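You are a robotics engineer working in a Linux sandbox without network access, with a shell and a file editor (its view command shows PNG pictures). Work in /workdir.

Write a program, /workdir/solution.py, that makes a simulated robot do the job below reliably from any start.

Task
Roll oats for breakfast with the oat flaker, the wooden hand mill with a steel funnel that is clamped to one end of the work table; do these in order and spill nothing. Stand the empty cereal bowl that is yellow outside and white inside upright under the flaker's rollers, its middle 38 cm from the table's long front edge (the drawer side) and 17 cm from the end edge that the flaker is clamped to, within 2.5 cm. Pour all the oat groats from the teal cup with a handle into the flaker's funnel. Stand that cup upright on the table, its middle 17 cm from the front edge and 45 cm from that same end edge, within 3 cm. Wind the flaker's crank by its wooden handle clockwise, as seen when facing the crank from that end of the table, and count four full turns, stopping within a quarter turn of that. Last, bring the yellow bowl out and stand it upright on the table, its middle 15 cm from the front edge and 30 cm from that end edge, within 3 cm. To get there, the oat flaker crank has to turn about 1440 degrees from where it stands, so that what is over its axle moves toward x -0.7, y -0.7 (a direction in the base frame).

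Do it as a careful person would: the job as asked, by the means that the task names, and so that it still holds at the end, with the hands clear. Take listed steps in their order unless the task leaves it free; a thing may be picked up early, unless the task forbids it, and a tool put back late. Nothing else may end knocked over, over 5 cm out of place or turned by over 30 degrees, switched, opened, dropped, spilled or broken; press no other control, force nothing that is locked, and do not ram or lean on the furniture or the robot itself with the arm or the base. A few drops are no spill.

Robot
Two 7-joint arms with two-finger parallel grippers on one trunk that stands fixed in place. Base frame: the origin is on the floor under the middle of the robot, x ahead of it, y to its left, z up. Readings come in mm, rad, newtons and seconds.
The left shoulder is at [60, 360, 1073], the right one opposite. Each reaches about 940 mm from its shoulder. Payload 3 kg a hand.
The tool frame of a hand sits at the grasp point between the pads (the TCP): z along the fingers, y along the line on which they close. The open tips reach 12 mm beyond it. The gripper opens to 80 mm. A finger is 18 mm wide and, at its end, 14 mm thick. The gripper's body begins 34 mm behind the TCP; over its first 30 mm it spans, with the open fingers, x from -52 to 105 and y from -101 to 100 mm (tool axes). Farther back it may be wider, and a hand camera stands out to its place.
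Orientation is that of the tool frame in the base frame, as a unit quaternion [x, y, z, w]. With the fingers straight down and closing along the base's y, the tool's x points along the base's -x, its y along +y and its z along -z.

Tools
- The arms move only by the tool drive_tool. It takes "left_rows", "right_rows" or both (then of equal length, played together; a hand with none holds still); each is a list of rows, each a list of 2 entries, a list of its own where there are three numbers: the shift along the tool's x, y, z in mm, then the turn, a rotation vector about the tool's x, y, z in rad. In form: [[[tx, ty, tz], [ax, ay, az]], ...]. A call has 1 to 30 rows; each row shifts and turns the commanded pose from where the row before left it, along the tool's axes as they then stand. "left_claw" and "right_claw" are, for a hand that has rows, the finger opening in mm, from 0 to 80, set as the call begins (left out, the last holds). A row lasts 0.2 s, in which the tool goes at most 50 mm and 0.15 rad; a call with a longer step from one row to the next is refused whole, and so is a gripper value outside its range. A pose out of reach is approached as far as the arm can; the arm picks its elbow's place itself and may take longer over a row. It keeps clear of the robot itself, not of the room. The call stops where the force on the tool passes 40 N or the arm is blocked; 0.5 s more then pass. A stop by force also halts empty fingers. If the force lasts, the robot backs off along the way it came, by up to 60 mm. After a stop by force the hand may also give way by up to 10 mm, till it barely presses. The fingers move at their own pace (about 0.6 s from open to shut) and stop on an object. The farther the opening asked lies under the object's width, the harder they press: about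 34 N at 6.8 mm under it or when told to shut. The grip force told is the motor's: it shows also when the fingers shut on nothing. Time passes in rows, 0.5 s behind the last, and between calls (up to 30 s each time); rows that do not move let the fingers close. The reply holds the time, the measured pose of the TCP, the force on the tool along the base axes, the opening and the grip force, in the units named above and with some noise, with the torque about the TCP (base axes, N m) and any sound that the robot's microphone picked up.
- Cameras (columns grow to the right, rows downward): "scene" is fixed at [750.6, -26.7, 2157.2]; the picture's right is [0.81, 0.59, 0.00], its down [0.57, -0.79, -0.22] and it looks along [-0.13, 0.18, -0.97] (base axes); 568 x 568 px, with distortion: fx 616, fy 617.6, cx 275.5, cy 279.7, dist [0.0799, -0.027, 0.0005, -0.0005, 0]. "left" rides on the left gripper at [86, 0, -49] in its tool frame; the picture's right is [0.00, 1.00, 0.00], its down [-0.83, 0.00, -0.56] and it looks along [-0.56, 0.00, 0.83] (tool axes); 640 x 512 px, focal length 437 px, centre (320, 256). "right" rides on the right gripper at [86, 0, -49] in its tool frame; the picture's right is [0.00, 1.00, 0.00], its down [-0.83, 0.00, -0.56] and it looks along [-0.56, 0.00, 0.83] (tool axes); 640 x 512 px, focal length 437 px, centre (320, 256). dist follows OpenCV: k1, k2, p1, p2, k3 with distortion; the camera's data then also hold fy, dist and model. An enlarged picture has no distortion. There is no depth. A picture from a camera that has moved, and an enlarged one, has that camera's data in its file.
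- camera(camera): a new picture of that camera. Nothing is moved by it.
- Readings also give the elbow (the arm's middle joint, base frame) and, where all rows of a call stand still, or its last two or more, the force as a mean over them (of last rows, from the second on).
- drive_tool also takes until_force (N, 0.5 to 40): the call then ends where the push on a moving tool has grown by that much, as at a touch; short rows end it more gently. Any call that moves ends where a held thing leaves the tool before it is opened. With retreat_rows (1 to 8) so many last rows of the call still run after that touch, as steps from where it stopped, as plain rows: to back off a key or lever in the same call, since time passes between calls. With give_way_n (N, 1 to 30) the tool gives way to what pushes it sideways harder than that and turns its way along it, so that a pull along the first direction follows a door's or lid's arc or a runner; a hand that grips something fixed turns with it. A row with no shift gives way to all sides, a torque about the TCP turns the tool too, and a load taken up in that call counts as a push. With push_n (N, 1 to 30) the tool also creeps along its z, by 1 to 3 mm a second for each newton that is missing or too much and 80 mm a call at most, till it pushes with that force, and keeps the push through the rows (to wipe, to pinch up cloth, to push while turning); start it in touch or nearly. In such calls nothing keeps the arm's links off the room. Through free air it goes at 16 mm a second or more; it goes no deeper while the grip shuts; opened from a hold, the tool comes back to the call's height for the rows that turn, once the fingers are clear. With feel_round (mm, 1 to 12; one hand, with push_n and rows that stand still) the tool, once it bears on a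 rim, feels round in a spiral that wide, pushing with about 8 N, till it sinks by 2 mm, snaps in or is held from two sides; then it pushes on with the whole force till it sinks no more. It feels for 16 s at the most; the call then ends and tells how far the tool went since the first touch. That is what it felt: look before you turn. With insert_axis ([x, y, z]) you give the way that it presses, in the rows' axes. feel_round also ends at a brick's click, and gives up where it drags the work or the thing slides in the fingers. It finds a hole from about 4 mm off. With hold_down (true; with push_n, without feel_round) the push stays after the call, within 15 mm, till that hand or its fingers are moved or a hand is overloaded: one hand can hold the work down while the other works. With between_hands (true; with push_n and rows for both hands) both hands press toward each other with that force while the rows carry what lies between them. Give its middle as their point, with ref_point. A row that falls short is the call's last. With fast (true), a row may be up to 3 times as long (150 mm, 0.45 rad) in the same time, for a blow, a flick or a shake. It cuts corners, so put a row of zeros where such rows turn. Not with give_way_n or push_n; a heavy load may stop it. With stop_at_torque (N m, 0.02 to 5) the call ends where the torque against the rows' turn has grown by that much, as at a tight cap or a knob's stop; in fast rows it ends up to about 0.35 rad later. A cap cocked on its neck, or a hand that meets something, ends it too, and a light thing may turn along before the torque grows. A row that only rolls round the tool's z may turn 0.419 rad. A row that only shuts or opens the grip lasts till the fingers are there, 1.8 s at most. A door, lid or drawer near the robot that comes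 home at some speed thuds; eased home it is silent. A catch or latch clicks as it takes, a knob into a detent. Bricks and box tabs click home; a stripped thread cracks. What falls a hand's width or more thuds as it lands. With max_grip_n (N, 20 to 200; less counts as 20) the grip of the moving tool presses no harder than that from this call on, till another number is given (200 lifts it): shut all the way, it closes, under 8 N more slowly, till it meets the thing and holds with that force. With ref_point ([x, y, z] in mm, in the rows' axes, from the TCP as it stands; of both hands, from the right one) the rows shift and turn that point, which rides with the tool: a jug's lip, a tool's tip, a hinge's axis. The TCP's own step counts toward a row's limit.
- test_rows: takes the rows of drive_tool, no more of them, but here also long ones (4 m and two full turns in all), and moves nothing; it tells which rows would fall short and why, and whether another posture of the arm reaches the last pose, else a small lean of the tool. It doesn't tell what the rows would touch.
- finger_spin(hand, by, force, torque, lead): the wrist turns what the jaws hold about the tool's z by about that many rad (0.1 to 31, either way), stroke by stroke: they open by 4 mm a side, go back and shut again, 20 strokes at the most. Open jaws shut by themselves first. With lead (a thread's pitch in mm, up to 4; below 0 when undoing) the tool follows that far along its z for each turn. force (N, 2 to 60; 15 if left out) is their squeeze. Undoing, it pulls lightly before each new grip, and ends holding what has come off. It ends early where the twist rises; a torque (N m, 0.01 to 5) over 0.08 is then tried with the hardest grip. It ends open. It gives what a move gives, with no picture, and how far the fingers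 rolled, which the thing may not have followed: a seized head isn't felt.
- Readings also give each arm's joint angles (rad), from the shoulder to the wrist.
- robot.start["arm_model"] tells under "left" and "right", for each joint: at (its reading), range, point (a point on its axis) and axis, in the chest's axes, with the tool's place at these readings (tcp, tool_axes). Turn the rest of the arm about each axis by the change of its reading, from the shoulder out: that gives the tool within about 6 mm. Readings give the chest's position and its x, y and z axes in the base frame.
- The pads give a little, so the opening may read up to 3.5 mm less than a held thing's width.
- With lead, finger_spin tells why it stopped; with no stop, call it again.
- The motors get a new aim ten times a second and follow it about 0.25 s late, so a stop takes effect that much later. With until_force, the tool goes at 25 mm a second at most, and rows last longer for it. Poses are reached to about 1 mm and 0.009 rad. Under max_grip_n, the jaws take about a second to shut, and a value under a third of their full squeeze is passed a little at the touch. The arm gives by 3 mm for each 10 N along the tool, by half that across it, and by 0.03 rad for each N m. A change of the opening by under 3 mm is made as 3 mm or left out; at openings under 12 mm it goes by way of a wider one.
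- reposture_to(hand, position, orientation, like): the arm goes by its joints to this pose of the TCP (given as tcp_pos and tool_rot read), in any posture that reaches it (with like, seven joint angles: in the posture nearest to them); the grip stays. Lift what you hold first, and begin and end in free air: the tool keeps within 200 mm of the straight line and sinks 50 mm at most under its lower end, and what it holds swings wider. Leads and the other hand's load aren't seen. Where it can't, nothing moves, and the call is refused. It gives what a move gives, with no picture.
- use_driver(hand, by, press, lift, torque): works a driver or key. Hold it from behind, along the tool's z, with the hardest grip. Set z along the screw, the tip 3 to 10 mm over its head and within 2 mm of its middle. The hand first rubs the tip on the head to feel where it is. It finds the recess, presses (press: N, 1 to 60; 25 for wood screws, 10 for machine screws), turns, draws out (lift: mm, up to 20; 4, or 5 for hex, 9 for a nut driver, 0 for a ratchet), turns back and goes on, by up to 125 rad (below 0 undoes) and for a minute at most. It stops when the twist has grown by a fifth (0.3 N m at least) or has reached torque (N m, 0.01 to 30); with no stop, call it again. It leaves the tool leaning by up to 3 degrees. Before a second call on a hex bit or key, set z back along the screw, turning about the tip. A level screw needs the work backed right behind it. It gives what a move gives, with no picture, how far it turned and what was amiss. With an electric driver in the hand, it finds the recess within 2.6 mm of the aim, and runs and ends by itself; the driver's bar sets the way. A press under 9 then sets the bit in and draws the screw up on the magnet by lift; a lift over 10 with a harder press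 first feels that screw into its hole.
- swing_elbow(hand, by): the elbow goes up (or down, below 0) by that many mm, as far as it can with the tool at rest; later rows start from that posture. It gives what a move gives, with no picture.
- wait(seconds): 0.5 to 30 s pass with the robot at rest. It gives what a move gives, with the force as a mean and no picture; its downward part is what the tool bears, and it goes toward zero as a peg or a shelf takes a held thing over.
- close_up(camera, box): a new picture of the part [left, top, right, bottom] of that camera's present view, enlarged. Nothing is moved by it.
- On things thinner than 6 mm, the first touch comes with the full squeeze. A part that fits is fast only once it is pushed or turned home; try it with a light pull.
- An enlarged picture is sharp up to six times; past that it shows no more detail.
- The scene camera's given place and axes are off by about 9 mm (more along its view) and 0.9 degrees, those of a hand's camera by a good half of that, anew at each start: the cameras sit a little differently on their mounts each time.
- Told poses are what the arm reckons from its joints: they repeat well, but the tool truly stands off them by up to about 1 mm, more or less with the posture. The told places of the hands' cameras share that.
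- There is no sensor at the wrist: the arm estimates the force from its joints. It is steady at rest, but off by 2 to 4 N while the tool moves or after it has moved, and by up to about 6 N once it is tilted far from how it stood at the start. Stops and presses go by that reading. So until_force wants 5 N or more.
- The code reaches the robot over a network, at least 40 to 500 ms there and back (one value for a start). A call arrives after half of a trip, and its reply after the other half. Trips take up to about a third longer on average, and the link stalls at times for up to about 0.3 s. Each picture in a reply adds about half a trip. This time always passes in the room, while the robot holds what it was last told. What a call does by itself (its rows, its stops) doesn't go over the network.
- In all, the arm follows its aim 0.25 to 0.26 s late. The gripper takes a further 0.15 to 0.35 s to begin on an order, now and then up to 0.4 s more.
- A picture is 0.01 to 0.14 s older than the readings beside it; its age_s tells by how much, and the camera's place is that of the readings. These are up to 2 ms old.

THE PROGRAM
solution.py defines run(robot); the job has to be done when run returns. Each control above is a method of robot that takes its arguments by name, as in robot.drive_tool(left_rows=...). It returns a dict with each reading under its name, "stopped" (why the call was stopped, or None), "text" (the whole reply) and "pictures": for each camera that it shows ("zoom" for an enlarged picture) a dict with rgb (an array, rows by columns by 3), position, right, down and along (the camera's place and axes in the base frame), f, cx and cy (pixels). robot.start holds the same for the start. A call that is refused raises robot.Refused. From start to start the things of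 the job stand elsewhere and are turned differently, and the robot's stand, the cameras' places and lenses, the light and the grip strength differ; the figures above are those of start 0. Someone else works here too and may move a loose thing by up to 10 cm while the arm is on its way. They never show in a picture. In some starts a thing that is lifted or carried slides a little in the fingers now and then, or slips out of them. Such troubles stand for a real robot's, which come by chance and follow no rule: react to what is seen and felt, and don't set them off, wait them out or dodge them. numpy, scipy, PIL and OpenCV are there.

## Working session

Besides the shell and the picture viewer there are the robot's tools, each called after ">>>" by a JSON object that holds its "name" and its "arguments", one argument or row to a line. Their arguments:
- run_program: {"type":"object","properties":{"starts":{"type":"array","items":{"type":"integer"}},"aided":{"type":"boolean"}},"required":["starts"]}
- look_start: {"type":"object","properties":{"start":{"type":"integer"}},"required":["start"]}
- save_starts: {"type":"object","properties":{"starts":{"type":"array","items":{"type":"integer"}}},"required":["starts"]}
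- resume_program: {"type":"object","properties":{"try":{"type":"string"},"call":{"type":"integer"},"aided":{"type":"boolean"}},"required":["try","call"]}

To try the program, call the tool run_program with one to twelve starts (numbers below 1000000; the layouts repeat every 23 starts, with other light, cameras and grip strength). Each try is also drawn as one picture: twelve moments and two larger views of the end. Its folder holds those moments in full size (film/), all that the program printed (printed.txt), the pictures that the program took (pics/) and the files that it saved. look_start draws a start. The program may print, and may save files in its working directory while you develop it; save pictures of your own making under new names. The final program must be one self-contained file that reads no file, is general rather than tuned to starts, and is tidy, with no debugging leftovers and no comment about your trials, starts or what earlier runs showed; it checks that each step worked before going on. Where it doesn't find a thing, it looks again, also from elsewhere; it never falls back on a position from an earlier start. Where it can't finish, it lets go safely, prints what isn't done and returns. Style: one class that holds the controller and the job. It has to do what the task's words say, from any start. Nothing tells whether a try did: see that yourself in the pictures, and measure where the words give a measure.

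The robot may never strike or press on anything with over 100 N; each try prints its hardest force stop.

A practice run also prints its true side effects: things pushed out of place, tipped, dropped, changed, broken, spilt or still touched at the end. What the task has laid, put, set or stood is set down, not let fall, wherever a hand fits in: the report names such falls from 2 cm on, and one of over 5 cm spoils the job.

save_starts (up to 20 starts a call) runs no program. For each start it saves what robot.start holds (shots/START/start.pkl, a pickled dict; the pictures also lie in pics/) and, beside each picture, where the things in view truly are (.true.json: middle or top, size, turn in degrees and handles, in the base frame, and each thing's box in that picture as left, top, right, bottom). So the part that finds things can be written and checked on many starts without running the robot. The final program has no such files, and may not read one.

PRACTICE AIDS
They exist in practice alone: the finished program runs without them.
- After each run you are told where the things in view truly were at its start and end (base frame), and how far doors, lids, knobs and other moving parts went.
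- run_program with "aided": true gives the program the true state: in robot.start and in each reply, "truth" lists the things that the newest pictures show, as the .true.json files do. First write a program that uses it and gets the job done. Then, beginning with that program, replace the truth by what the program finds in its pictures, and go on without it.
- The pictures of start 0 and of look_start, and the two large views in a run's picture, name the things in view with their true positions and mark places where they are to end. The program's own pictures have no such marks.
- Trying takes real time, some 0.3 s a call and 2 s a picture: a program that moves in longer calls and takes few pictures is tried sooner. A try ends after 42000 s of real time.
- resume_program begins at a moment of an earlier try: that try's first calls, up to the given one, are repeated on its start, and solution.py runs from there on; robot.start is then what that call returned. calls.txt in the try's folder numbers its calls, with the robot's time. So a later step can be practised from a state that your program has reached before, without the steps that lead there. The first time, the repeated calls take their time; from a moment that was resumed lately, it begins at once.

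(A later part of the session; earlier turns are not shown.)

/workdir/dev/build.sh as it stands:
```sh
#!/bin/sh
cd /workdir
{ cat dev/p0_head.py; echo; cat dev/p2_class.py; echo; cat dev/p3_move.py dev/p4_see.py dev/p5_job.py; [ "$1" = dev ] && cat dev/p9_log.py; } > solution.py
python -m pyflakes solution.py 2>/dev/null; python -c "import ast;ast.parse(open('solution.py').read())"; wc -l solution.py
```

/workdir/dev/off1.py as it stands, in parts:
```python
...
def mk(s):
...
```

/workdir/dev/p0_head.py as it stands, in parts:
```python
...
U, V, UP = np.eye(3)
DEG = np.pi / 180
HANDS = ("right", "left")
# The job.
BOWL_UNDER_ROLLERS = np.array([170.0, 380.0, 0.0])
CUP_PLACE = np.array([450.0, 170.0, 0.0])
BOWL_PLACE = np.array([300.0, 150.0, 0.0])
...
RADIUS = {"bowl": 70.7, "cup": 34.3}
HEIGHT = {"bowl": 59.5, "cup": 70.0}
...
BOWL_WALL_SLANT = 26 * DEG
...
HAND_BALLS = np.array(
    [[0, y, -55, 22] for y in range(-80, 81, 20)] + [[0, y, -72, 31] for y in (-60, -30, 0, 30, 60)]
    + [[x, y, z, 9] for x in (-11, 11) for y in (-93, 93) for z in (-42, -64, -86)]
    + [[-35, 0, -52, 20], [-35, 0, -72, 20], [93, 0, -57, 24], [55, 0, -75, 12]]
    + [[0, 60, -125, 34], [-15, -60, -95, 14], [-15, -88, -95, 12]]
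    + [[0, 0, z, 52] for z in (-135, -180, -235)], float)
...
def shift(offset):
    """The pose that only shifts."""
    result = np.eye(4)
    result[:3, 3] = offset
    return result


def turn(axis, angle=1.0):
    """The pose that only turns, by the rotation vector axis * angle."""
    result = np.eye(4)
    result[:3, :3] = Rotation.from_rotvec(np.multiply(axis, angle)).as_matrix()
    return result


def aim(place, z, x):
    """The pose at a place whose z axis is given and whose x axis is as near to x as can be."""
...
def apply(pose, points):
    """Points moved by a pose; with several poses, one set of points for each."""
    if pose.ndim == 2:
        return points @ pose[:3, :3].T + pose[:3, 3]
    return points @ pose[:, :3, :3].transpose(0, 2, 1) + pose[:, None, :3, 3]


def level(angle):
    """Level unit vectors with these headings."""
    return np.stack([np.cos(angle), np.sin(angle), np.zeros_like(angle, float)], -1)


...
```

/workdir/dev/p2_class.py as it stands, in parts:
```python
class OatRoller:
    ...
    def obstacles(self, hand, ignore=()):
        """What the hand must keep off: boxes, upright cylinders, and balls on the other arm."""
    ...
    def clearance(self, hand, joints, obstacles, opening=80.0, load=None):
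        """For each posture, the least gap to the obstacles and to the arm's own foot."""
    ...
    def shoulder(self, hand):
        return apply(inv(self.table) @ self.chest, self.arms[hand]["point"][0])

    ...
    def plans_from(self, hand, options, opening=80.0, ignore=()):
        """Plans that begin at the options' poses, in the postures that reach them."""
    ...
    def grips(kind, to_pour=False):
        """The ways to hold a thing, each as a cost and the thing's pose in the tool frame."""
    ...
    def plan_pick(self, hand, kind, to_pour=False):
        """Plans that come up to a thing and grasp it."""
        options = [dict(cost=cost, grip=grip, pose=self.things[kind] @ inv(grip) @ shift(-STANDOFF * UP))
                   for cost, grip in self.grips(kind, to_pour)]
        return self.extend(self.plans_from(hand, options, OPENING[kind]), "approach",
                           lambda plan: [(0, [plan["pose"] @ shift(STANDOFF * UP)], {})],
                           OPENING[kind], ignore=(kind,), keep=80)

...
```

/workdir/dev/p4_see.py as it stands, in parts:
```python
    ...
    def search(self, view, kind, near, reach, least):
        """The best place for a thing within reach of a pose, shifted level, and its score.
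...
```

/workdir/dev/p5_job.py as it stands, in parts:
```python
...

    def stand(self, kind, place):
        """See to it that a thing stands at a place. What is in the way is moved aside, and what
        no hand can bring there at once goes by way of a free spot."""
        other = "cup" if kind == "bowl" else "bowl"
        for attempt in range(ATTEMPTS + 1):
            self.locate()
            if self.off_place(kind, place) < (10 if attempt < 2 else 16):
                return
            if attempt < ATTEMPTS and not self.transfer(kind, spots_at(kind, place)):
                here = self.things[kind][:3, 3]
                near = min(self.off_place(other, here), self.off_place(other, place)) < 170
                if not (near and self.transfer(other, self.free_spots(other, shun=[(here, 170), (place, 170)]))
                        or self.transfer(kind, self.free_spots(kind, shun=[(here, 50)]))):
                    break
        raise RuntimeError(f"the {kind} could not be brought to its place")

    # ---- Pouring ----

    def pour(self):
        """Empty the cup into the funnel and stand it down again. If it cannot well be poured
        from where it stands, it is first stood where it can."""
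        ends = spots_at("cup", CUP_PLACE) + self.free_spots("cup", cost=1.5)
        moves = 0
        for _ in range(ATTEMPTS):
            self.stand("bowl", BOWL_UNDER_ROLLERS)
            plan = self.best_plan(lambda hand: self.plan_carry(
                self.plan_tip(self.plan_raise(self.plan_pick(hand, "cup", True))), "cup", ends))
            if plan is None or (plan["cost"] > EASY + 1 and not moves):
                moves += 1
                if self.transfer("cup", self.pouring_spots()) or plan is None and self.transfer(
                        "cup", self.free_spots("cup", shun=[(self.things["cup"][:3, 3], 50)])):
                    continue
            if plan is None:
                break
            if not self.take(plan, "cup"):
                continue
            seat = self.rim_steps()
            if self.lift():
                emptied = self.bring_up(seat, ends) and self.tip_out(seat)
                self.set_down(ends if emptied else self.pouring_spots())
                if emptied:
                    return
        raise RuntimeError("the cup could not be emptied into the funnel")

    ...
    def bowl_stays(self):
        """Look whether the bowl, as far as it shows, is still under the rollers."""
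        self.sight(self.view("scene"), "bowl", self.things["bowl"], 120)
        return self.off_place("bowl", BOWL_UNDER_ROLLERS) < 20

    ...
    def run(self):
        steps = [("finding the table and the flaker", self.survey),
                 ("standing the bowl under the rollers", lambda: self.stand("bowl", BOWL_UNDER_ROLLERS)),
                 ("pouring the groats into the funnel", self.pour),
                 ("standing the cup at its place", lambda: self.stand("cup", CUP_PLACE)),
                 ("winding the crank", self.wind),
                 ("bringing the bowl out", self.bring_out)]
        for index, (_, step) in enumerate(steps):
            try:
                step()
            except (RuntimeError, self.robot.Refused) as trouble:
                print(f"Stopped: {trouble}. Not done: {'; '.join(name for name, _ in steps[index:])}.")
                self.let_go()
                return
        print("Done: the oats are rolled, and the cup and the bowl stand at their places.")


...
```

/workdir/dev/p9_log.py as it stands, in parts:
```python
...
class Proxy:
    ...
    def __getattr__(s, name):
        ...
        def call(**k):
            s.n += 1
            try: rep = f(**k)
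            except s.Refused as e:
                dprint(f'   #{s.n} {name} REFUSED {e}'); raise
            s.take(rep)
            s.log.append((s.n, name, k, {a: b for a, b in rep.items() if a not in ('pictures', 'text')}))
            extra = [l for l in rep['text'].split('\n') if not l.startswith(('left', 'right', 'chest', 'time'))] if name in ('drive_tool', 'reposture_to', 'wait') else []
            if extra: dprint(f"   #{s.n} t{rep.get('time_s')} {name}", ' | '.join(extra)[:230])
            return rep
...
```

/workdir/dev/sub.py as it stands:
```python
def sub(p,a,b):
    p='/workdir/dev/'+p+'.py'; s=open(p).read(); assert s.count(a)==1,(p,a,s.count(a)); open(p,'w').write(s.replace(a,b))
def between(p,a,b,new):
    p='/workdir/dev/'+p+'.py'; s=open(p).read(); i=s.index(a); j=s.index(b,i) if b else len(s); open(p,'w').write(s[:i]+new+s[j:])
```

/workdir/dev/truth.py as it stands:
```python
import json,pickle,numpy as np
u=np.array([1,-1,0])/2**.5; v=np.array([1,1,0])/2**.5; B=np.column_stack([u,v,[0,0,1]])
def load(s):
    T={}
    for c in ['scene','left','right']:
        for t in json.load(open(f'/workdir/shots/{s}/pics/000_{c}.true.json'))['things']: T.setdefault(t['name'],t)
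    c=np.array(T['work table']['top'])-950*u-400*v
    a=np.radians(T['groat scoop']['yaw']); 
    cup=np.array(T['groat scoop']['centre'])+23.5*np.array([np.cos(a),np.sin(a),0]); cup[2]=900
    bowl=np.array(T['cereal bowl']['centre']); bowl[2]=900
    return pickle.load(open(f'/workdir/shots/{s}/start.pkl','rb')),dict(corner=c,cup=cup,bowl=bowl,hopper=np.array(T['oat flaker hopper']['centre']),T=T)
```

View /tmp/m.png

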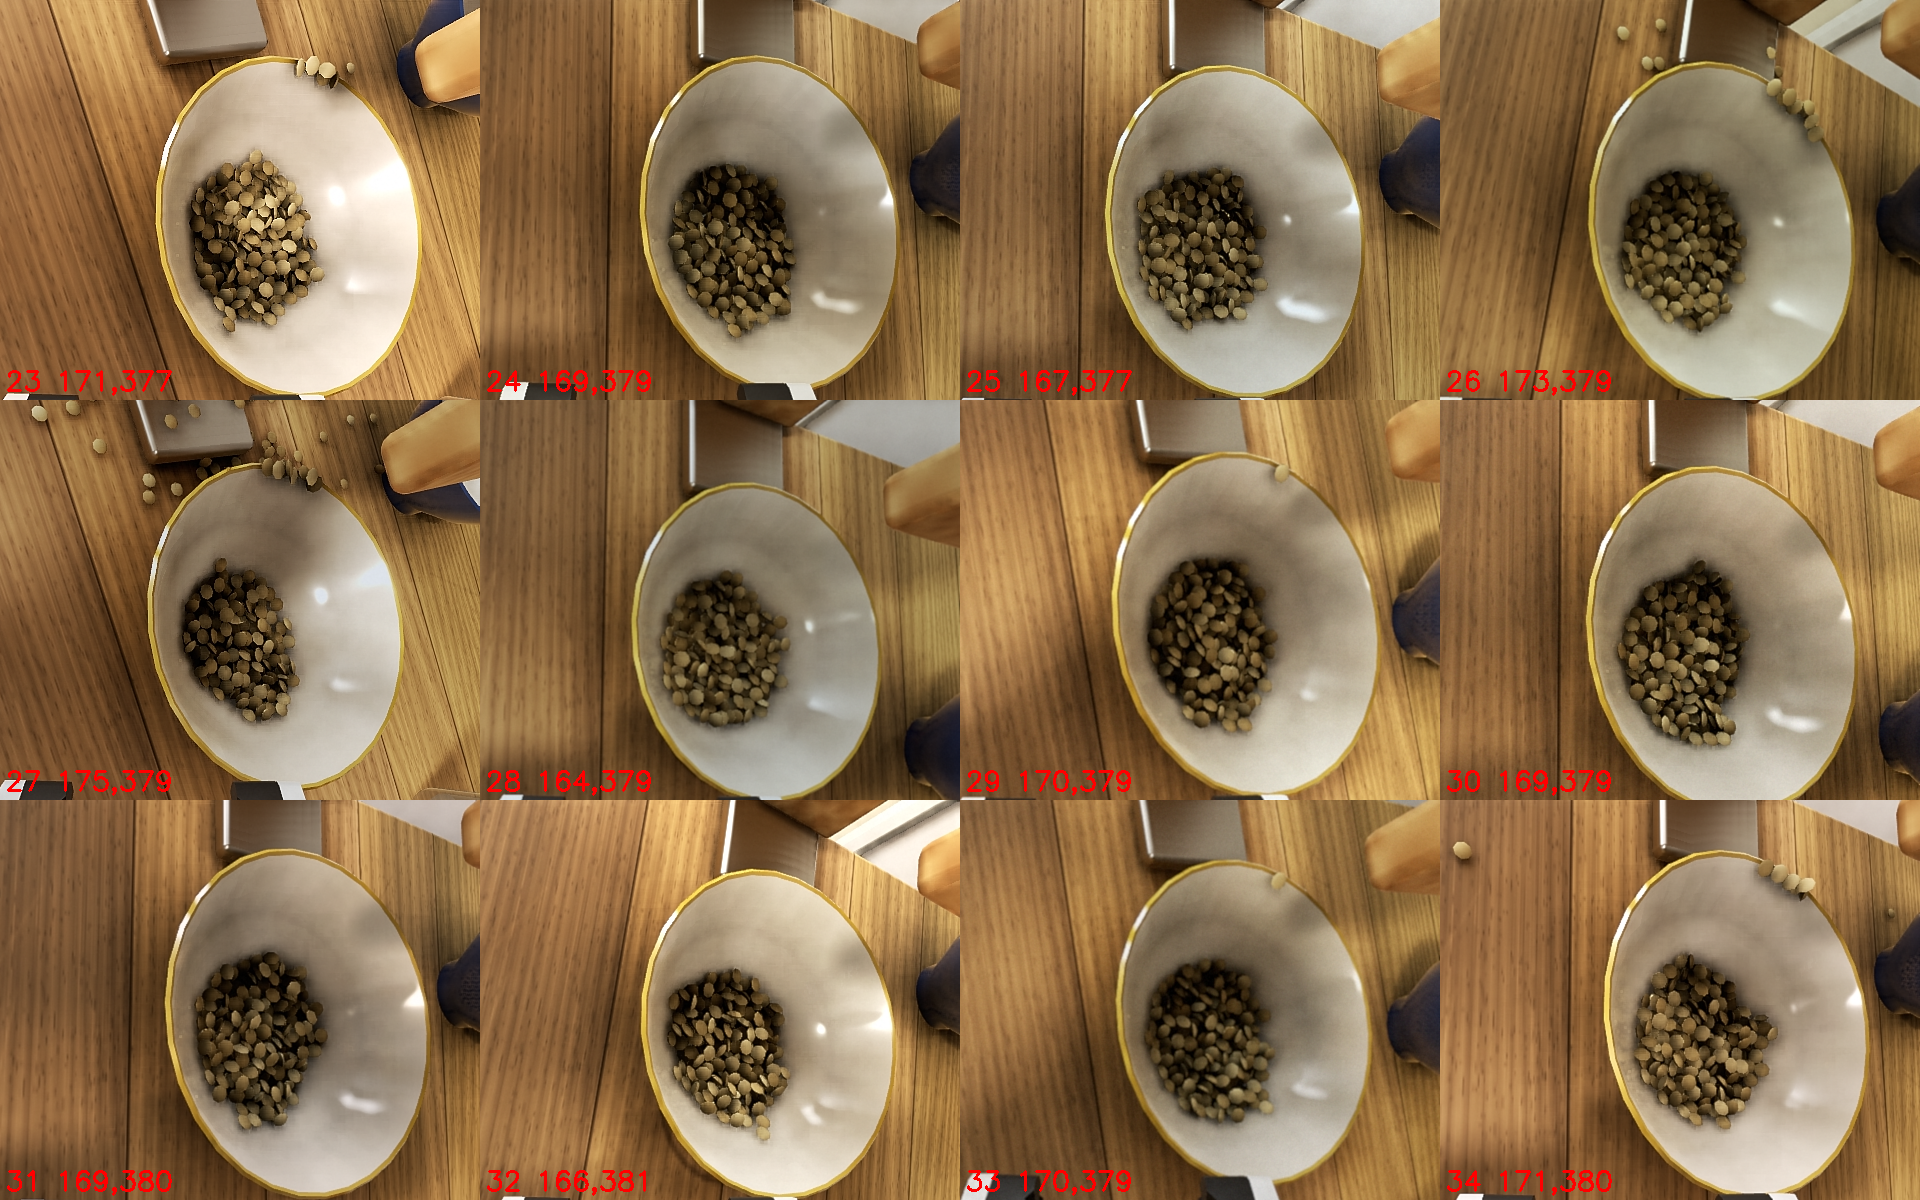

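```bash
cd /workdir; grep 'stroke\|adjust 6\|crank seen\|plan wind' runs/013_start25/dev.txt | grep -v '^   #' | cut -c1-130; for s in 23 24 26 27 29 30 33 34; do echo $s $(grep 'plan wind' runs/013_start$s/dev.txt | tail -1 | cut -d' ' -f5-) $(grep 'adjust 6' runs/013_start$s/dev.txt | sed 's/.*FLAKER ERR//'); python - <<E
import re,numpy as np
np.set_printoptions(suppress=True,precision=0,linewidth=200)
F=np.array([re.search(r'F \[(.*?)\]',l)[1].split() for l in open('/workdir/runs/013_start$s/dev.txt') if ' stroke True' in l],float)
print('   ',np.linalg.norm(F,axis=1))
E
done
```

```text
#18 t28 adjust 6 {'table': 0.82, 'flaker': 0.96, 'hand': 0.98} [304.2 -49.3 899.5] -45.00 [ 79.8 398.2   0. ] TABLE ERR [ 0.  -0.3
#83 t182 crank seen left 3.0 0.89 0.0
#85 t186 plan wind ('left', 3.91, array([-105.,   45.])) 2s
#94 t209 stroke True 63.8 26.9 off [-0.1  2.8  0.2] F [  7.4   6.6 -23.3] w 26.6 bowl 0.86 (165.4,373.1,0.0
#99 t220 stroke True 124.3 27.2 off [-0.  -0.2  0.9] F [  5.6   2.5 -14.5] w 27.2 bowl 0.87 (165.4,373.1,0.0
#104 t232 stroke True 182.7 26.9 off [ 0.3  2.7 -1.8] F [  7.4  11.2 -11. ] w 26.9 bowl 0.87 (165.4,373.1,0.0
#109 t243 stroke True 240.3 27.2 off [-0.1  2.4  3.4] F [ 2.8  5.  -0.4] w 27.2 bowl 0.86 (165.4,372.6,0.0
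#114 t255 stroke True 298.9 26.9 off [ 0.1 -2.5  1.8] F [-0.5 -8.  -0.9] w 27.2 bowl 0.86 (165.4,373.1,0.0
#119 t266 stroke True 356.8 27.2 off [ 0.2 -3.9 -0.2] F [-0.1 -8.6 -5.1] w 27.2 bowl 0.87 (165.9,372.6,0.0
#124 t278 stroke True 416.2 26.9 off [ 0.6 -0.  -1.9] F [  6.1   2.1 -23.2] w 26.9 bowl 0.86 (165.4,373.1,0.0
#129 t290 stroke True 477.5 27.2 off [-0.1 -1.1  1.2] F [  3.1  -1.1 -14.4] w 27.2 bowl 0.87 (165.4,373.1,0.0
#134 t301 stroke True 536.2 27.2 off [ 0.2  2.7 -2.1] F [  3.6   8.1 -14.7] w 26.9 bowl 0.86 (165.4,373.1,0.0
#139 t312 stroke True 594.5 26.9 off [-0.   2.7  2.7] F [5.3 6.3 1.1] w 27.2 bowl 0.86 (165.4,372.6,0.0
#144 t323 stroke True 653.6 27.2 off [ 0.5 -1.3  2.3] F [ 2.5 -5.3  0.3] w 26.9 bowl 0.86 (165.4,373.1,0.0
#149 t335 stroke True 712.2 27.2 off [ 0.7 -3.8 -0.2] F [ 0.6 -8.3 -4. ] w 27.2 bowl 0.86 (165.9,372.6,0.0
#154 t347 stroke True 773.8 27.2 off [0.5 1.4 0.6] F [  4.5   0.6 -20.5] w 27.2 bowl 0.86 (165.4,373.1,0.0
#159 t358 stroke True 835.8 27.2 off [-0.2  0.5  2.5] F [  0.8  -0.8 -13.8] w 27.5 bowl 0.86 (165.4,373.1,0.0
#164 t370 stroke True 895.8 27.2 off [-0.2  1.2 -0.5] F [  4.9   2.3 -28.2] w 27.2 bowl 0.86 (165.4,373.1,0.0
#169 t381 stroke True 952.9 27.2 off [0.  4.2 4.9] F [ 3.8  8.1 -3.9] w 27.2 bowl 0.85 (165.4,372.6,0.0
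#174 t392 stroke True 1011.4 26.9 off [ 0.2 -2.4  4.2] F [ 1.8 -9.8 -0.7] w 26.9 bowl 0.85 (165.4,372.6,0.0
#179 t404 stroke True 1070.7 27.2 off [-0.  -4.1  0. ] F [ -0.4 -10.4  -5.8] w 27.2 bowl 0.85 (165.9,372.6,0.0
#184 t416 stroke True 1134.7 27.2 off [0.2 2.7 2.3] F [  8.    8.6 -25.1] w 27.2 bowl 0.86 (165.4,373.1,0.0
#189 t428 stroke True 1198.3 27.2 off [ 0.3 -1.5  3. ] F [  1.5  -6.  -20.6] w 27.2 bowl 0.86 (165.4,373.1,0.0
#193 t438 MOVE SHORT stroke left [ 0.9 22.  -1.6] [-0.3, -4.7, -25.7] w 26.9
#194 t441 stroke False 1247.2 27.2 off [ 0.9 22.  -1.6] F [  3.1  -3.5 -25.7] w 26.9 bowl 0.85 (165.4,373.1,0.0
#203 t456 crank seen left 1248.2 0.93 1248.2
#207 t463 plan wind ('left', 3.66, array([-120.,   45.])) 1s
#212 t472 plan wind ('left', 3.76, array([-120.,   45.])) 1s
#220 t492 stroke True 1311.0 27.2 off [0.3 2.4 2.7] F [ 8.3  5.7 -0.1] w 26.9 bowl 0.86 (165.4,373.1,0.0
#225 t504 stroke True 1376.0 27.2 off [ 0.3 -0.8  1.6] F [ 2.3 -5.7 -1. ] w 27.2 bowl 0.85 (165.4,372.6,0.0
#230 t516 stroke True 1441.2 27.2 off [ 0.4 -3.1  0.4] F [  1.3 -10.   -1.8] w 27.2 bowl 0.86 (165.9,372.6,0.0
#237 t530 crank seen left 1443.2 0.87 1440.3
23 ('left', 3.55, array([-105., 45.])) 1s [-1.5 -1.7 -0.9]
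    [23. 12. 14. 12.  8.  5.  9. 12. 15. 12. 11.  7.  6. 17. 17.  9.  8.  6.  5. 17. 19. 12. 10.  7.]
24 ('left', 6.68, array([-120., 45.])) 2s [-1.3 -1. -0.7]
    [25. 13. 11.  9.  5.  4. 16. 14. 13.  6.  6.  9. 16. 13. 13.  7.  7.  8. 17. 14. 14.  7.  6.  7.]
26 ('right', 6.93, array([90., 45.])) 2s [-1.7 -2.7 -0.8]
    [16. 11. 12. 15. 10. 10. 12. 14. 13. 13. 12.  8.  9. 20. 14. 14.  9. 10.  9. 17. 14. 11. 12. 10.]
27 ('left', 3.54, array([-90., 45.])) 2s [-0.1 -1.9 0.2]
    [16.  8. 12.  8. 10. 10. 15.  9. 10. 10.  9. 10. 12. 11. 13.  9.  7. 12. 12. 12. 14.  9.  9.  9.]
29 ('left', 3.77, array([-90., 45.])) 2s [-1.7 -1.1 -0.6]
    [ 9. 17. 16. 15. 12.  7.  6. 11. 13. 14. 13.  7.  9. 10. 15. 13. 14.  8.  7. 11. 15. 14. 10.  9.]
30 ('left', 6.82, array([-120., 45.])) 2s [-1.9 -2.7 -0.4]
    [16. 12. 10. 10.  9.  6. 12. 11. 13. 10.  8.  7. 16. 11. 16.  8.  7.  4. 10. 13. 12. 13.  6.  5.]
33 ('left', 3.53, array([-90., 45.])) 2s [-0.3 -1.8 0.4]
    [16. 12. 13.  9.  6.  5.  9. 12.  8. 11.  7.  5.  8. 11. 10.  9.  8.  7.  8. 13.  9.  9.  7.  6.]
34 ('left', 4.25, array([-105., 45.])) 3s [-2.9 -1.8 0.1]
    [24. 17. 11.  8.  7.  7. 20. 12. 12. 10.  8.  5. 12. 12. 13.  8.  7.  7. 12. 11. 14.  8.  5.  8.]
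```

```bash
cd /workdir; cat > /tmp/e.py <<'E'
exec(open('/workdir/dev/sub.py').read())
sub('p0_head','BOWL_UNDER_ROLLERS = np.array([170.0, 380.0, 0.0])\n','''# The flakes fall where the rim of a bowl at (170, 380) is, so half of that place's tolerance is
# spent on standing the bowl nearer to the rollers.
BOWL_UNDER_ROLLERS = np.array([158.0, 384.0, 0.0])
''')
sub('p5_job','def stand(self, kind, place):','def stand(self, kind, place, within=10.0):')
sub('p5_job','< (10 if attempt < 2 else 16):','< (within if attempt < 2 else 1.5 * within):')
sub('p5_job','''    # ---- Pouring ----
''','''    def stand_bowl_under(self):
        self.stand("bowl", BOWL_UNDER_ROLLERS, within=6.5)

    # ---- Pouring ----
''')
s=open('/workdir/dev/p5_job.py').read()
s=s.replace('lambda: self.stand("bowl", BOWL_UNDER_ROLLERS))','self.stand_bowl_under)').replace('self.stand("bowl", BOWL_UNDER_ROLLERS)\n','self.stand_bowl_under()\n').replace('BOWL_UNDER_ROLLERS) < 20','BOWL_UNDER_ROLLERS) < 10')
open('/workdir/dev/p5_job.py','w').write(s)
sub('p9_log',"if not l.startswith(('left', 'right', 'chest', 'time'))]","if not l.startswith(('left', 'right', 'chest', 'time', 'stops so far'))]")
E
python /tmp/e.py; grep -n 'stand_bowl_under\|BOWL_UNDER' dev/p5_job.py; sh dev/build.sh dev; export OMP_NUM_THREADS=1; (timeout 560 python dev/off1.py 0 1 2 3 4 5 6 7 8 9 10 11 > /tmp/o1a.txt 2>&1 &  timeout 560 python dev/off1.py 12 13 14 15 16 17 18 19 20 21 22 > /tmp/o1b.txt 2>&1; wait); cat /tmp/o1a.txt /tmp/o1b.txt | sed 's/ [0-9]*s\b//g' | cut -c1-260
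```

```text
195:    def stand_bowl_under(self):
196:        self.stand("bowl", BOWL_UNDER_ROLLERS, within=6.5)
206:            self.stand_bowl_under()
275:        return self.off_place("bowl", BOWL_UNDER_ROLLERS) < 10
282:            self.stand_bowl_under()
332:                 ("standing the bowl under the rollers", self.stand_bowl_under),
1394 solution.py
 0 (147,116,0)(380,27,90) bowl  2.72 | pour right   -     -   | pour left  7.67 10.89(120,105,90) | stage 2.2(300,195,30) 2.4(300,105,30)  2.57(300,195,30) left  3.92(440,170,0) fin  0.20 | crank   -   | crank  3.55 -105 45 | out   -  
 1 (158,108,0)(284,98,90) bowl   -   | pour right  2.62  3.03(455,161,120) | pour left  5.37  5.99(448,160,80) | stage 2.3(300,195,60) 2.3(300,195,0)  2.76(300,195,60) right  3.08(445,161,60) fin  0.19 | crank  8.76 60 45 | crank  6.56 -120 45 | out  2.23
 2 (84,179,0)(479,19,90) bowl   -   | pour right  2.74  3.15(451,160,100) | pour left   -     -   | stage 2.4(210,195,30) 2.4(300,195,0)  2.91(210,105,60) right  3.41(445,161,60) fin  0.18 | crank   -   | crank  3.89 -105 45 | out  2.25
 3 (76,180,0)(241,73,90) bowl   -   | pour right  2.74  3.18(448,160,80) | pour left  6.08  6.81(445,161,60) | stage 2.3(300,195,0) 2.3(210,195,30)  2.83(300,195,0) left  3.12(440,170,0) fin  0.20 | crank  5.98 75 35 | crank  7.69 -120 45 | out  2.22
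 4 (143,188,0)(451,90,90) bowl   -   | pour right  5.49  6.23(451,160,100) | pour left   -     -   | stage 2.8(210,105,30) 2.9(210,195,0)  3.14(210,105,30) left  4.56(210,195,30) fin  0.24 | crank   -   | crank  3.54 -90 45 | out  2.42
 5 (203,194,0)(462,153,90) bowl  1.41 | pour right  3.84  4.18(451,160,100) | pour left   -     -   | stage 2.3(300,195,0) 2.3(210,195,30)  2.83(300,195,0) left  3.11(440,170,0) fin  0.20 | crank  5.98 75 35 | crank  7.72 -120 45 | out  2.22
 6 (199,163,0)(406,119,90) bowl  1.65 | pour right  2.90  3.36(448,160,80) | pour left   -     -   | stage 2.4(300,195,0) 2.4(210,195,30)  2.77(210,195,30) left  4.25(300,195,0) fin  0.21 | crank 10.58 60 45 | crank  3.77 -90 45 | out  2.39
 7 (262,163,0)(578,158,90) bowl  1.41 | pour right  2.96  3.33(455,161,120) | pour left   -     -   | stage 2.3(300,195,60) 2.3(300,195,0)  2.76(300,105,30) right  2.79(445,161,60) fin  0.19 | crank  8.75 60 45 | crank  6.56 -120 45 | out  2.23
 8 (131,150,0)(307,167,90) bowl  2.52 | pour right  2.71  3.12(455,161,120) | pour left  5.19  5.70(445,161,60) | stage 2.3(300,195,60) 2.3(300,195,0)  2.59(300,195,60) right  3.08(445,161,60) fin  0.19 | crank  8.74 60 45 | crank  6.55 -120 45 | out  2.23
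 9 (83,119,0)(264,211,90) bowl   -   | pour right  2.83  3.25(455,161,120) | pour left  4.96  5.47(445,161,60) | stage 2.3(300,195,60) 2.3(300,195,0)  2.58(300,195,60) right  3.08(445,161,60) fin  0.19 | crank  8.72 60 45 | crank  6.57 -120 45 | out  2.23
10 (133,99,0)(542,155,90) bowl  1.65 | pour right  5.94  6.67(451,160,100) | pour left   -     -   | stage 2.8(210,105,30) 2.9(210,195,0)  3.22(210,105,30) left  4.56(210,195,30) fin  0.24 | crank   -   | crank  3.54 -90 45 | out  2.42
11 (117,166,0)(345,262,90) bowl  1.62 | pour right  5.25  6.13(448,160,80) | pour left  7.21  9.19(300,195,90) | stage 2.4(300,195,60) 2.4(300,195,0)  3.30(300,195,60) right  3.31(445,161,60) fin  0.19 | crank  6.50 75 45 | crank  4.19 -105 45 | out  2.23
12 (153,112,0)(373,23,90) bowl  1.59 | pour right  3.98  4.50(448,160,80) | pour left  9.27 11.81(300,195,90) | stage 2.5(210,105,30) 2.5(120,195,60)  2.95(120,195,60) left  4.02(300,195,30) fin  0.21 | crank   -   | crank  3.56 -90 45 | out  2.41
13 (225,154,0)(585,54,90) bowl  1.41 | pour right  2.96  3.32(455,161,120) | pour left   -     -   | stage 2.3(300,195,60) 2.3(300,195,0)  2.80(300,195,60) right  3.08(445,161,60) fin  0.19 | crank  8.76 60 45 | crank  6.55 -120 45 | out  2.23
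14 (186,210,0)(349,220,90) bowl  2.60 | pour right   -     -   | pour left  5.19  5.72(445,161,60) | stage 2.2(300,195,60) 2.2(300,195,30)  2.43(300,195,60) left  2.62(440,166,20) fin  0.19 | crank   -   | crank  3.64 -120 45 | out  3.77
15 (78,168,0)(307,272,90) bowl  2.02 | pour right  6.25  6.92(455,161,120) | pour left  4.29  5.04(448,160,80) | stage 2.2(300,195,0) 2.3(210,195,30)  2.69(210,195,30) left  2.63(440,170,0) fin  0.21 | crank  6.41 90 45 | crank   -   | out  2.23
16 (191,194,0)(492,92,90) bowl   -   | pour right  4.87  5.34(451,160,100) | pour left  6.17  7.68(448,160,80) | stage 2.4(210,105,60) 2.5(210,105,30)  2.69(210,105,60) right  3.47(445,161,60) fin  0.18 | crank   -   | crank  3.74 -105 45 | out  2.28
17 (247,137,0)(396,114,90) bowl  1.57 | pour right  2.55  2.95(455,161,120) | pour left  5.91  6.38(451,160,100) | stage 2.3(300,195,60) 2.3(300,195,0)  2.61(300,195,60) right  3.08(445,161,60) fin  0.19 | crank  8.80 60 45 | crank  6.55 -120 45 | out  2.23
18 (143,102,0)(440,19,90) bowl  1.61 | pour right  8.83  9.44(448,160,80) | pour left  9.16 11.28(300,195,120) | stage 5.2(300,195,60) 5.3(300,105,30)  5.53(300,195,60) left  5.29(440,166,20) fin  0.19 | crank   -   | crank  3.65 -120 45 | out  2.44
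19 (173,128,0)(519,138,90) bowl  1.58 | pour right  4.24  4.72(448,160,80) | pour left   -     -   | stage 2.5(210,105,30) 2.5(120,195,60)  2.83(120,195,60) left  4.02(300,195,30) fin  0.21 | crank   -   | crank  3.56 -90 45 | out  2.41
20 (223,111,0)(534,92,90) bowl  1.59 | pour right  8.60  9.21(448,160,80) | pour left   -     -   | stage 5.2(300,195,60) 5.3(300,105,30)  5.57(300,195,60) left  5.29(440,166,20) fin  0.19 | crank   -   | crank  3.65 -120 45 | out  2.44
21 (157,164,0)(525,167,90) bowl  1.48 | pour right  2.92  3.32(451,160,100) | pour left   -     -   | stage 2.4(210,195,30) 2.4(300,195,0)  3.15(210,105,60) right  3.42(445,161,60) fin  0.18 | crank   -   | crank  3.89 -105 45 | out  2.25
22 (237,158,0)(291,288,90) bowl  2.72 | pour right  6.71  7.21(455,161,120) | pour left  9.03 11.04(300,195,90) | stage 2.4(300,195,60) 2.4(300,195,0)  2.94(300,195,90) right  3.01(451,160,100) fin  0.23 | crank  6.50 75 45 | crank  4.19 -105 45 | out  2.23
```

```bash
cd /workdir; cat > /tmp/a.py <<'E'
import sys; sys.argv=sys.argv[:1]
exec(open('/workdir/dev/off1.py').read())
np.set_printoptions(precision=0)
for s in (1,0):
  o=mk(s); o.things={}
  for place in ([170,380,0],[162,383,0],[158,384,0]):
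    print('layout',s,place)
    G=list(o.grips('bowl')); keys=list(product(np.arange(0,360,20),(0,20,40),(1,-1)))
    opts=[dict(key=k,grip=g,pose=shift(np.array(place)+UP*35)@inv(g)) for k,(c,g) in zip(keys,G)]
    P=o.plans_from('right',opts,7.0); best={}
    for p in P: best.setdefault(p['key'],p)
    ob=o.obstacles('right')
    for lean,side in product((0,20,40),(1,-1)):
        print('  ',lean,side,[(int(k[0]),round(float(p['cost']),1),int(o.clearance('right',p['first'][None],ob,7.0)[0])) for k,p in sorted(best.items()) if k[1:]==(lean,side)])
o=mk(1); P=o.plan_pick('right','bowl'); G=list(o.grips('bowl'))
from collections import Counter
print(Counter([keys[[i for i,(c,g) in enumerate(G) if np.allclose(g,p['grip'])][0]][1:] for p in P]), P[-1]['cost'])
E
OMP_NUM_THREADS=1 python /tmp/a.py
```

```text
layout 1 [170, 380, 0]
   0 1 []
   0 -1 []
   20 1 [(20, 2.8, 6)]
   20 -1 [(280, 1.4, 12), (300, 1.5, 11), (320, 1.7, 9), (340, 2.1, 8)]
   40 1 [(20, 2.3, 11), (40, 2.4, 10)]
   40 -1 [(240, 1.4, 13), (260, 0.4, 26), (280, 0.3, 26), (300, 0.5, 22), (320, 1.9, 17)]
layout 1 [162, 383, 0]
   0 1 []
   0 -1 []
   20 1 []
   20 -1 []
   40 1 [(40, 2.8, 7)]
   40 -1 [(260, 0.9, 17), (280, 0.8, 18), (300, 1.1, 14), (320, 2.8, 9)]
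layout 1 [158, 384, 0]
   0 1 []
   0 -1 []
   20 1 []
   20 -1 []
   40 1 []
   40 -1 [(260, 1.3, 13), (280, 1.2, 14), (300, 1.6, 10)]
layout 0 [170, 380, 0]
   0 1 []
   0 -1 []
   20 1 []
   20 -1 []
   40 1 []
   40 -1 [(240, 1.4, 13)]
layout 0 [162, 383, 0]
   0 1 []
   0 -1 []
   20 1 []
   20 -1 []
   40 1 []
   40 -1 []
layout 0 [158, 384, 0]
   0 1 []
   0 -1 []
   20 1 []
   20 -1 []
   40 1 []
   40 -1 []
Counter({(20, 1): 21, (0, 1): 17, (40, 1): 15, (20, -1): 11, (0, -1): 8, (40, -1): 8}) 0.6885402217268726
```

```bash
cd /workdir; cat > /tmp/a.py <<'E'
import sys; sys.argv=sys.argv[:1]
exec(open('/workdir/dev/off1.py').read())
np.set_printoptions(precision=0)
def G(around,lean,side,depth=15):
    out = level(around*DEG)
    down = -np.sin(BOWL_WALL_SLANT) * out - np.cos(BOWL_WALL_SLANT) * UP
    wall = out * (RADIUS["bowl"] - 2) + UP * HEIGHT["bowl"] + down * depth
    return inv(aim(wall, down, side * np.cross(UP, out)) @ turn(V, lean * DEG))
keys=list(product(np.arange(0,360,10),(20,30,40,50,60),(1,-1)))
for s in (0,1,14,4):
  o=mk(s); o.things={}; print('layout',s,'shoulder',o.shoulder('right'),o.shoulder('left'))
  for hand in HANDS:
   for z in (0,15,35):
    opts=[dict(key=k,grip=G(*k),pose=shift([158,384,z])@inv(G(*k))) for k in keys]
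    P=o.plans_from(hand,opts,36.0 if z==0 else 7); best={}
    for p in P: best.setdefault(p['key'],p)
    ob=o.obstacles(hand)
    out=[]
    for lean,side in product((20,30,40,50,60),(1,-1)):
        L=[(float(p['cost']),int(k[0]),int(o.clearance(hand,p['first'][None],ob,7.0)[0])) for k,p in best.items() if k[1:]==(lean,side)]
        if L: out.append('%d/%d: n%d %.1f@%d gap%d'%(lean,side,len(L),*min(L)))
    print('  ',hand,z,' | '.join(out))
E
OMP_NUM_THREADS=1 python /tmp/a.py
```

```text
layout 0 shoulder [  47. -543.  173.] [-462.  -34.  173.]
   right 0 40/-1: n1 2.0@250 gap10 | 50/-1: n3 1.2@240 gap15 | 60/-1: n3 1.8@230 gap9
   right 15 40/-1: n1 2.2@250 gap8 | 50/-1: n2 1.6@240 gap11 | 60/-1: n3 0.9@240 gap20
   right 35 40/-1: n1 2.3@250 gap7 | 50/-1: n2 2.0@250 gap13 | 60/-1: n2 1.5@240 gap13
   left 0 30/-1: n1 1.7@270 gap10 | 40/-1: n2 1.0@260 gap16 | 50/-1: n3 0.7@250 gap19 | 60/1: n2 2.1@0 gap6 | 60/-1: n3 1.7@220 gap9
   left 15 30/-1: n1 1.9@270 gap8 | 40/-1: n2 1.2@260 gap15 | 50/-1: n2 0.9@250 gap17 | 60/-1: n3 0.6@240 gap20
   left 35 30/-1: n1 2.0@270 gap8 | 40/-1: n2 1.4@260 gap13 | 50/-1: n2 1.3@250 gap13 | 60/-1: n2 1.2@240 gap13
layout 1 shoulder [  97. -342.  173.] [-412.  167.  173.]
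   right 0 30/-1: n5 1.6@270 gap10 | 40/-1: n8 0.9@270 gap17 | 50/1: n2 1.9@30 gap10 | 50/-1: n9 0.7@290 gap19 | 60/1: n5 1.8@40 gap9 | 60/-1: n9 1.7@280 gap9
   right 15 30/-1: n3 1.9@270 gap8 | 40/-1: n7 1.1@270 gap15 | 50/1: n1 2.2@40 gap8 | 50/-1: n8 0.5@260 gap22 | 60/1: n1 1.6@40 gap11 | 60/-1: n9 0.2@260 gap28
   right 35 30/-1: n3 1.9@270 gap8 | 40/-1: n7 1.1@270 gap15 | 50/1: n1 2.2@40 gap8 | 50/-1: n8 0.6@270 gap22 | 60/1: n1 1.7@40 gap10 | 60/-1: n8 0.3@270 gap27
   left 0 30/-1: n5 1.6@270 gap10 | 40/-1: n6 0.8@270 gap17 | 50/1: n2 1.6@30 gap10 | 50/-1: n6 0.7@250 gap19 | 60/1: n5 1.7@10 gap9 | 60/-1: n6 1.7@240 gap9
   left 15 30/-1: n3 1.8@270 gap8 | 40/-1: n6 1.0@270 gap15 | 50/-1: n5 0.5@260 gap22 | 60/1: n1 3.0@40 gap11 | 60/-1: n6 0.2@260 gap28
   left 35 30/-1: n3 1.8@270 gap8 | 40/-1: n5 1.0@270 gap15 | 50/-1: n5 0.5@270 gap22 | 60/1: n1 3.1@40 gap10 | 60/-1: n5 0.3@260 gap26
layout 14 shoulder [  97. -542.  173.] [-412.  -33.  173.]
   right 0 40/-1: n2 1.7@250 gap10 | 50/-1: n3 1.0@250 gap19 | 60/-1: n4 1.8@230 gap9
   right 15 40/-1: n2 1.9@260 gap15 | 50/-1: n2 1.0@250 gap17 | 60/-1: n4 0.7@240 gap20
   right 35 40/-1: n2 2.0@260 gap13 | 50/-1: n2 1.4@250 gap13 | 60/-1: n3 1.3@250 gap19
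   left 0 30/-1: n3 1.6@270 gap10 | 40/-1: n3 0.8@270 gap17 | 50/1: n1 3.5@20 gap7 | 50/-1: n4 0.7@250 gap19 | 60/1: n3 1.7@10 gap9 | 60/-1: n5 1.7@230 gap9
   left 15 30/-1: n3 1.8@270 gap8 | 40/-1: n3 1.0@270 gap15 | 50/-1: n3 0.5@260 gap22 | 60/-1: n5 0.3@250 gap26
   left 35 30/-1: n3 1.8@270 gap8 | 40/-1: n3 1.0@270 gap15 | 50/-1: n3 0.7@260 gap19 | 60/-1: n4 0.7@250 gap19
layout 4 shoulder [-103. -442.  173.] [-612.   67.  173.]
   right 0 30/-1: n1 1.6@270 gap10 | 40/-1: n3 1.0@260 gap16 | 50/-1: n4 0.8@250 gap19 | 60/1: n1 3.4@0 gap6 | 60/-1: n4 1.7@240 gap9
   right 15 30/-1: n1 1.9@270 gap8 | 40/-1: n3 1.2@260 gap15 | 50/-1: n3 0.7@260 gap22 | 60/-1: n4 0.4@250 gap26
   right 35 30/-1: n1 1.9@270 gap8 | 40/-1: n3 1.3@260 gap13 | 50/-1: n3 0.9@260 gap19 | 60/-1: n3 0.7@250 gap19
   left 0 
   left 15 
   left 35 
```

```bash
cd /workdir; cat > /tmp/a.py <<'E'
import sys; sys.argv=sys.argv[:1]
exec(open('/workdir/dev/off1.py').read())
def G(around,lean,side,depth=15):
    out = level(around*DEG)
    down = -np.sin(BOWL_WALL_SLANT) * out - np.cos(BOWL_WALL_SLANT) * UP
    wall = out * (RADIUS["bowl"] - 2) + UP * HEIGHT["bowl"] + down * depth
    return inv(aim(wall, down, side * np.cross(UP, out)) @ turn(V, lean * DEG))
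ring=level(np.arange(360)*DEG)
pts=np.vstack([ring*(70.7-d*np.tan(26*DEG))+UP*(59.5-d) for d in (0,5,10,20,30)])
for lean in (20,40,45,50,55,60):
  for side in (1,-1):
    g=G(0,lean,side); p=apply(g,pts); B=HAND_BALLS*[1,-1,1,1]
    d=norm(p[:,None]-B[:,:3],axis=2)-B[:,3]
    k=np.argsort(d.min(0))[:3]; z=apply(inv(g),B[:,:3])[:,2]-B[:,3]
    print(lean,side,[(B[i].astype(int).tolist(),round(d.min(0)[i],1)) for i in k],'table',round(z.min(),1),B[z.argmin()], 'x up',round(inv(g)[2,0],2))
E
OMP_NUM_THREADS=1 python /tmp/a.py; grep -n 'ball\|BALL' dev/m2.py dev/m3.py dev/fing.py | head -5; ls shots | head -30 | tr '\n' ' '
```

```text
20 1 [([-35, 0, -52, 20], np.float64(9.9)), ([0, 0, -55, 22], np.float64(14.7)), ([0, 20, -55, 22], np.float64(19.5))] table 28.3 [-11.  93. -42.   9.] x up 0.31
20 -1 [([-35, 0, -52, 20], np.float64(9.9)), ([0, 0, -55, 22], np.float64(14.7)), ([0, -20, -55, 22], np.float64(19.5))] table 28.3 [-11. -93. -42.   9.] x up 0.31
40 1 [([-35, 0, -52, 20], np.float64(1.5)), ([0, 0, -55, 22], np.float64(7.9)), ([0, -20, -55, 22], np.float64(11.2))] table 18.8 [-11.  93. -42.   9.] x up 0.58
40 -1 [([-35, 0, -52, 20], np.float64(1.5)), ([0, 0, -55, 22], np.float64(7.9)), ([0, 20, -55, 22], np.float64(11.2))] table 18.8 [-11. -93. -42.   9.] x up 0.58
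45 1 [([-35, 0, -52, 20], np.float64(0.7)), ([0, 0, -55, 22], np.float64(5.7)), ([0, -20, -55, 22], np.float64(8.3))] table 16.0 [-11.  93. -42.   9.] x up 0.64
45 -1 [([-35, 0, -52, 20], np.float64(0.7)), ([0, 0, -55, 22], np.float64(5.7)), ([0, 20, -55, 22], np.float64(8.3))] table 16.0 [-11. -93. -42.   9.] x up 0.64
50 1 [([-35, 0, -52, 20], np.float64(0.8)), ([0, 0, -55, 22], np.float64(3.4)), ([0, -20, -55, 22], np.float64(5.2))] table 12.9 [-11.  93. -42.   9.] x up 0.69
50 -1 [([-35, 0, -52, 20], np.float64(0.8)), ([0, 0, -55, 22], np.float64(3.4)), ([0, 20, -55, 22], np.float64(5.2))] table 12.9 [-11. -93. -42.   9.] x up 0.69
55 1 [([0, 0, -55, 22], np.float64(1.1)), ([-35, 0, -52, 20], np.float64(1.7)), ([0, -20, -55, 22], np.float64(1.8))] table 9.8 [-11.  93. -42.   9.] x up 0.74
55 -1 [([0, 0, -55, 22], np.float64(1.1)), ([-35, 0, -52, 20], np.float64(1.7)), ([0, 20, -55, 22], np.float64(1.8))] table 9.8 [-11. -93. -42.   9.] x up 0.74
60 1 [([0, -20, -55, 22], np.float64(-1.8)), ([0, 0, -55, 22], np.float64(-1.2)), ([-35, 0, -52, 20], np.float64(2.3))] table 6.6 [-11.  93. -42.   9.] x up 0.78
60 -1 [([0, 20, -55, 22], np.float64(-1.8)), ([0, 0, -55, 22], np.float64(-1.2)), ([-35, 0, -52, 20], np.float64(2.3))] table 6.6 [-11. -93. -42.   9.] x up 0.78
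0 1 10 11 12 13 14 15 16 17 18 19 2 20 21 22 23 24 25 26 27 28 29 3 30 31 32 33 34 35 
```

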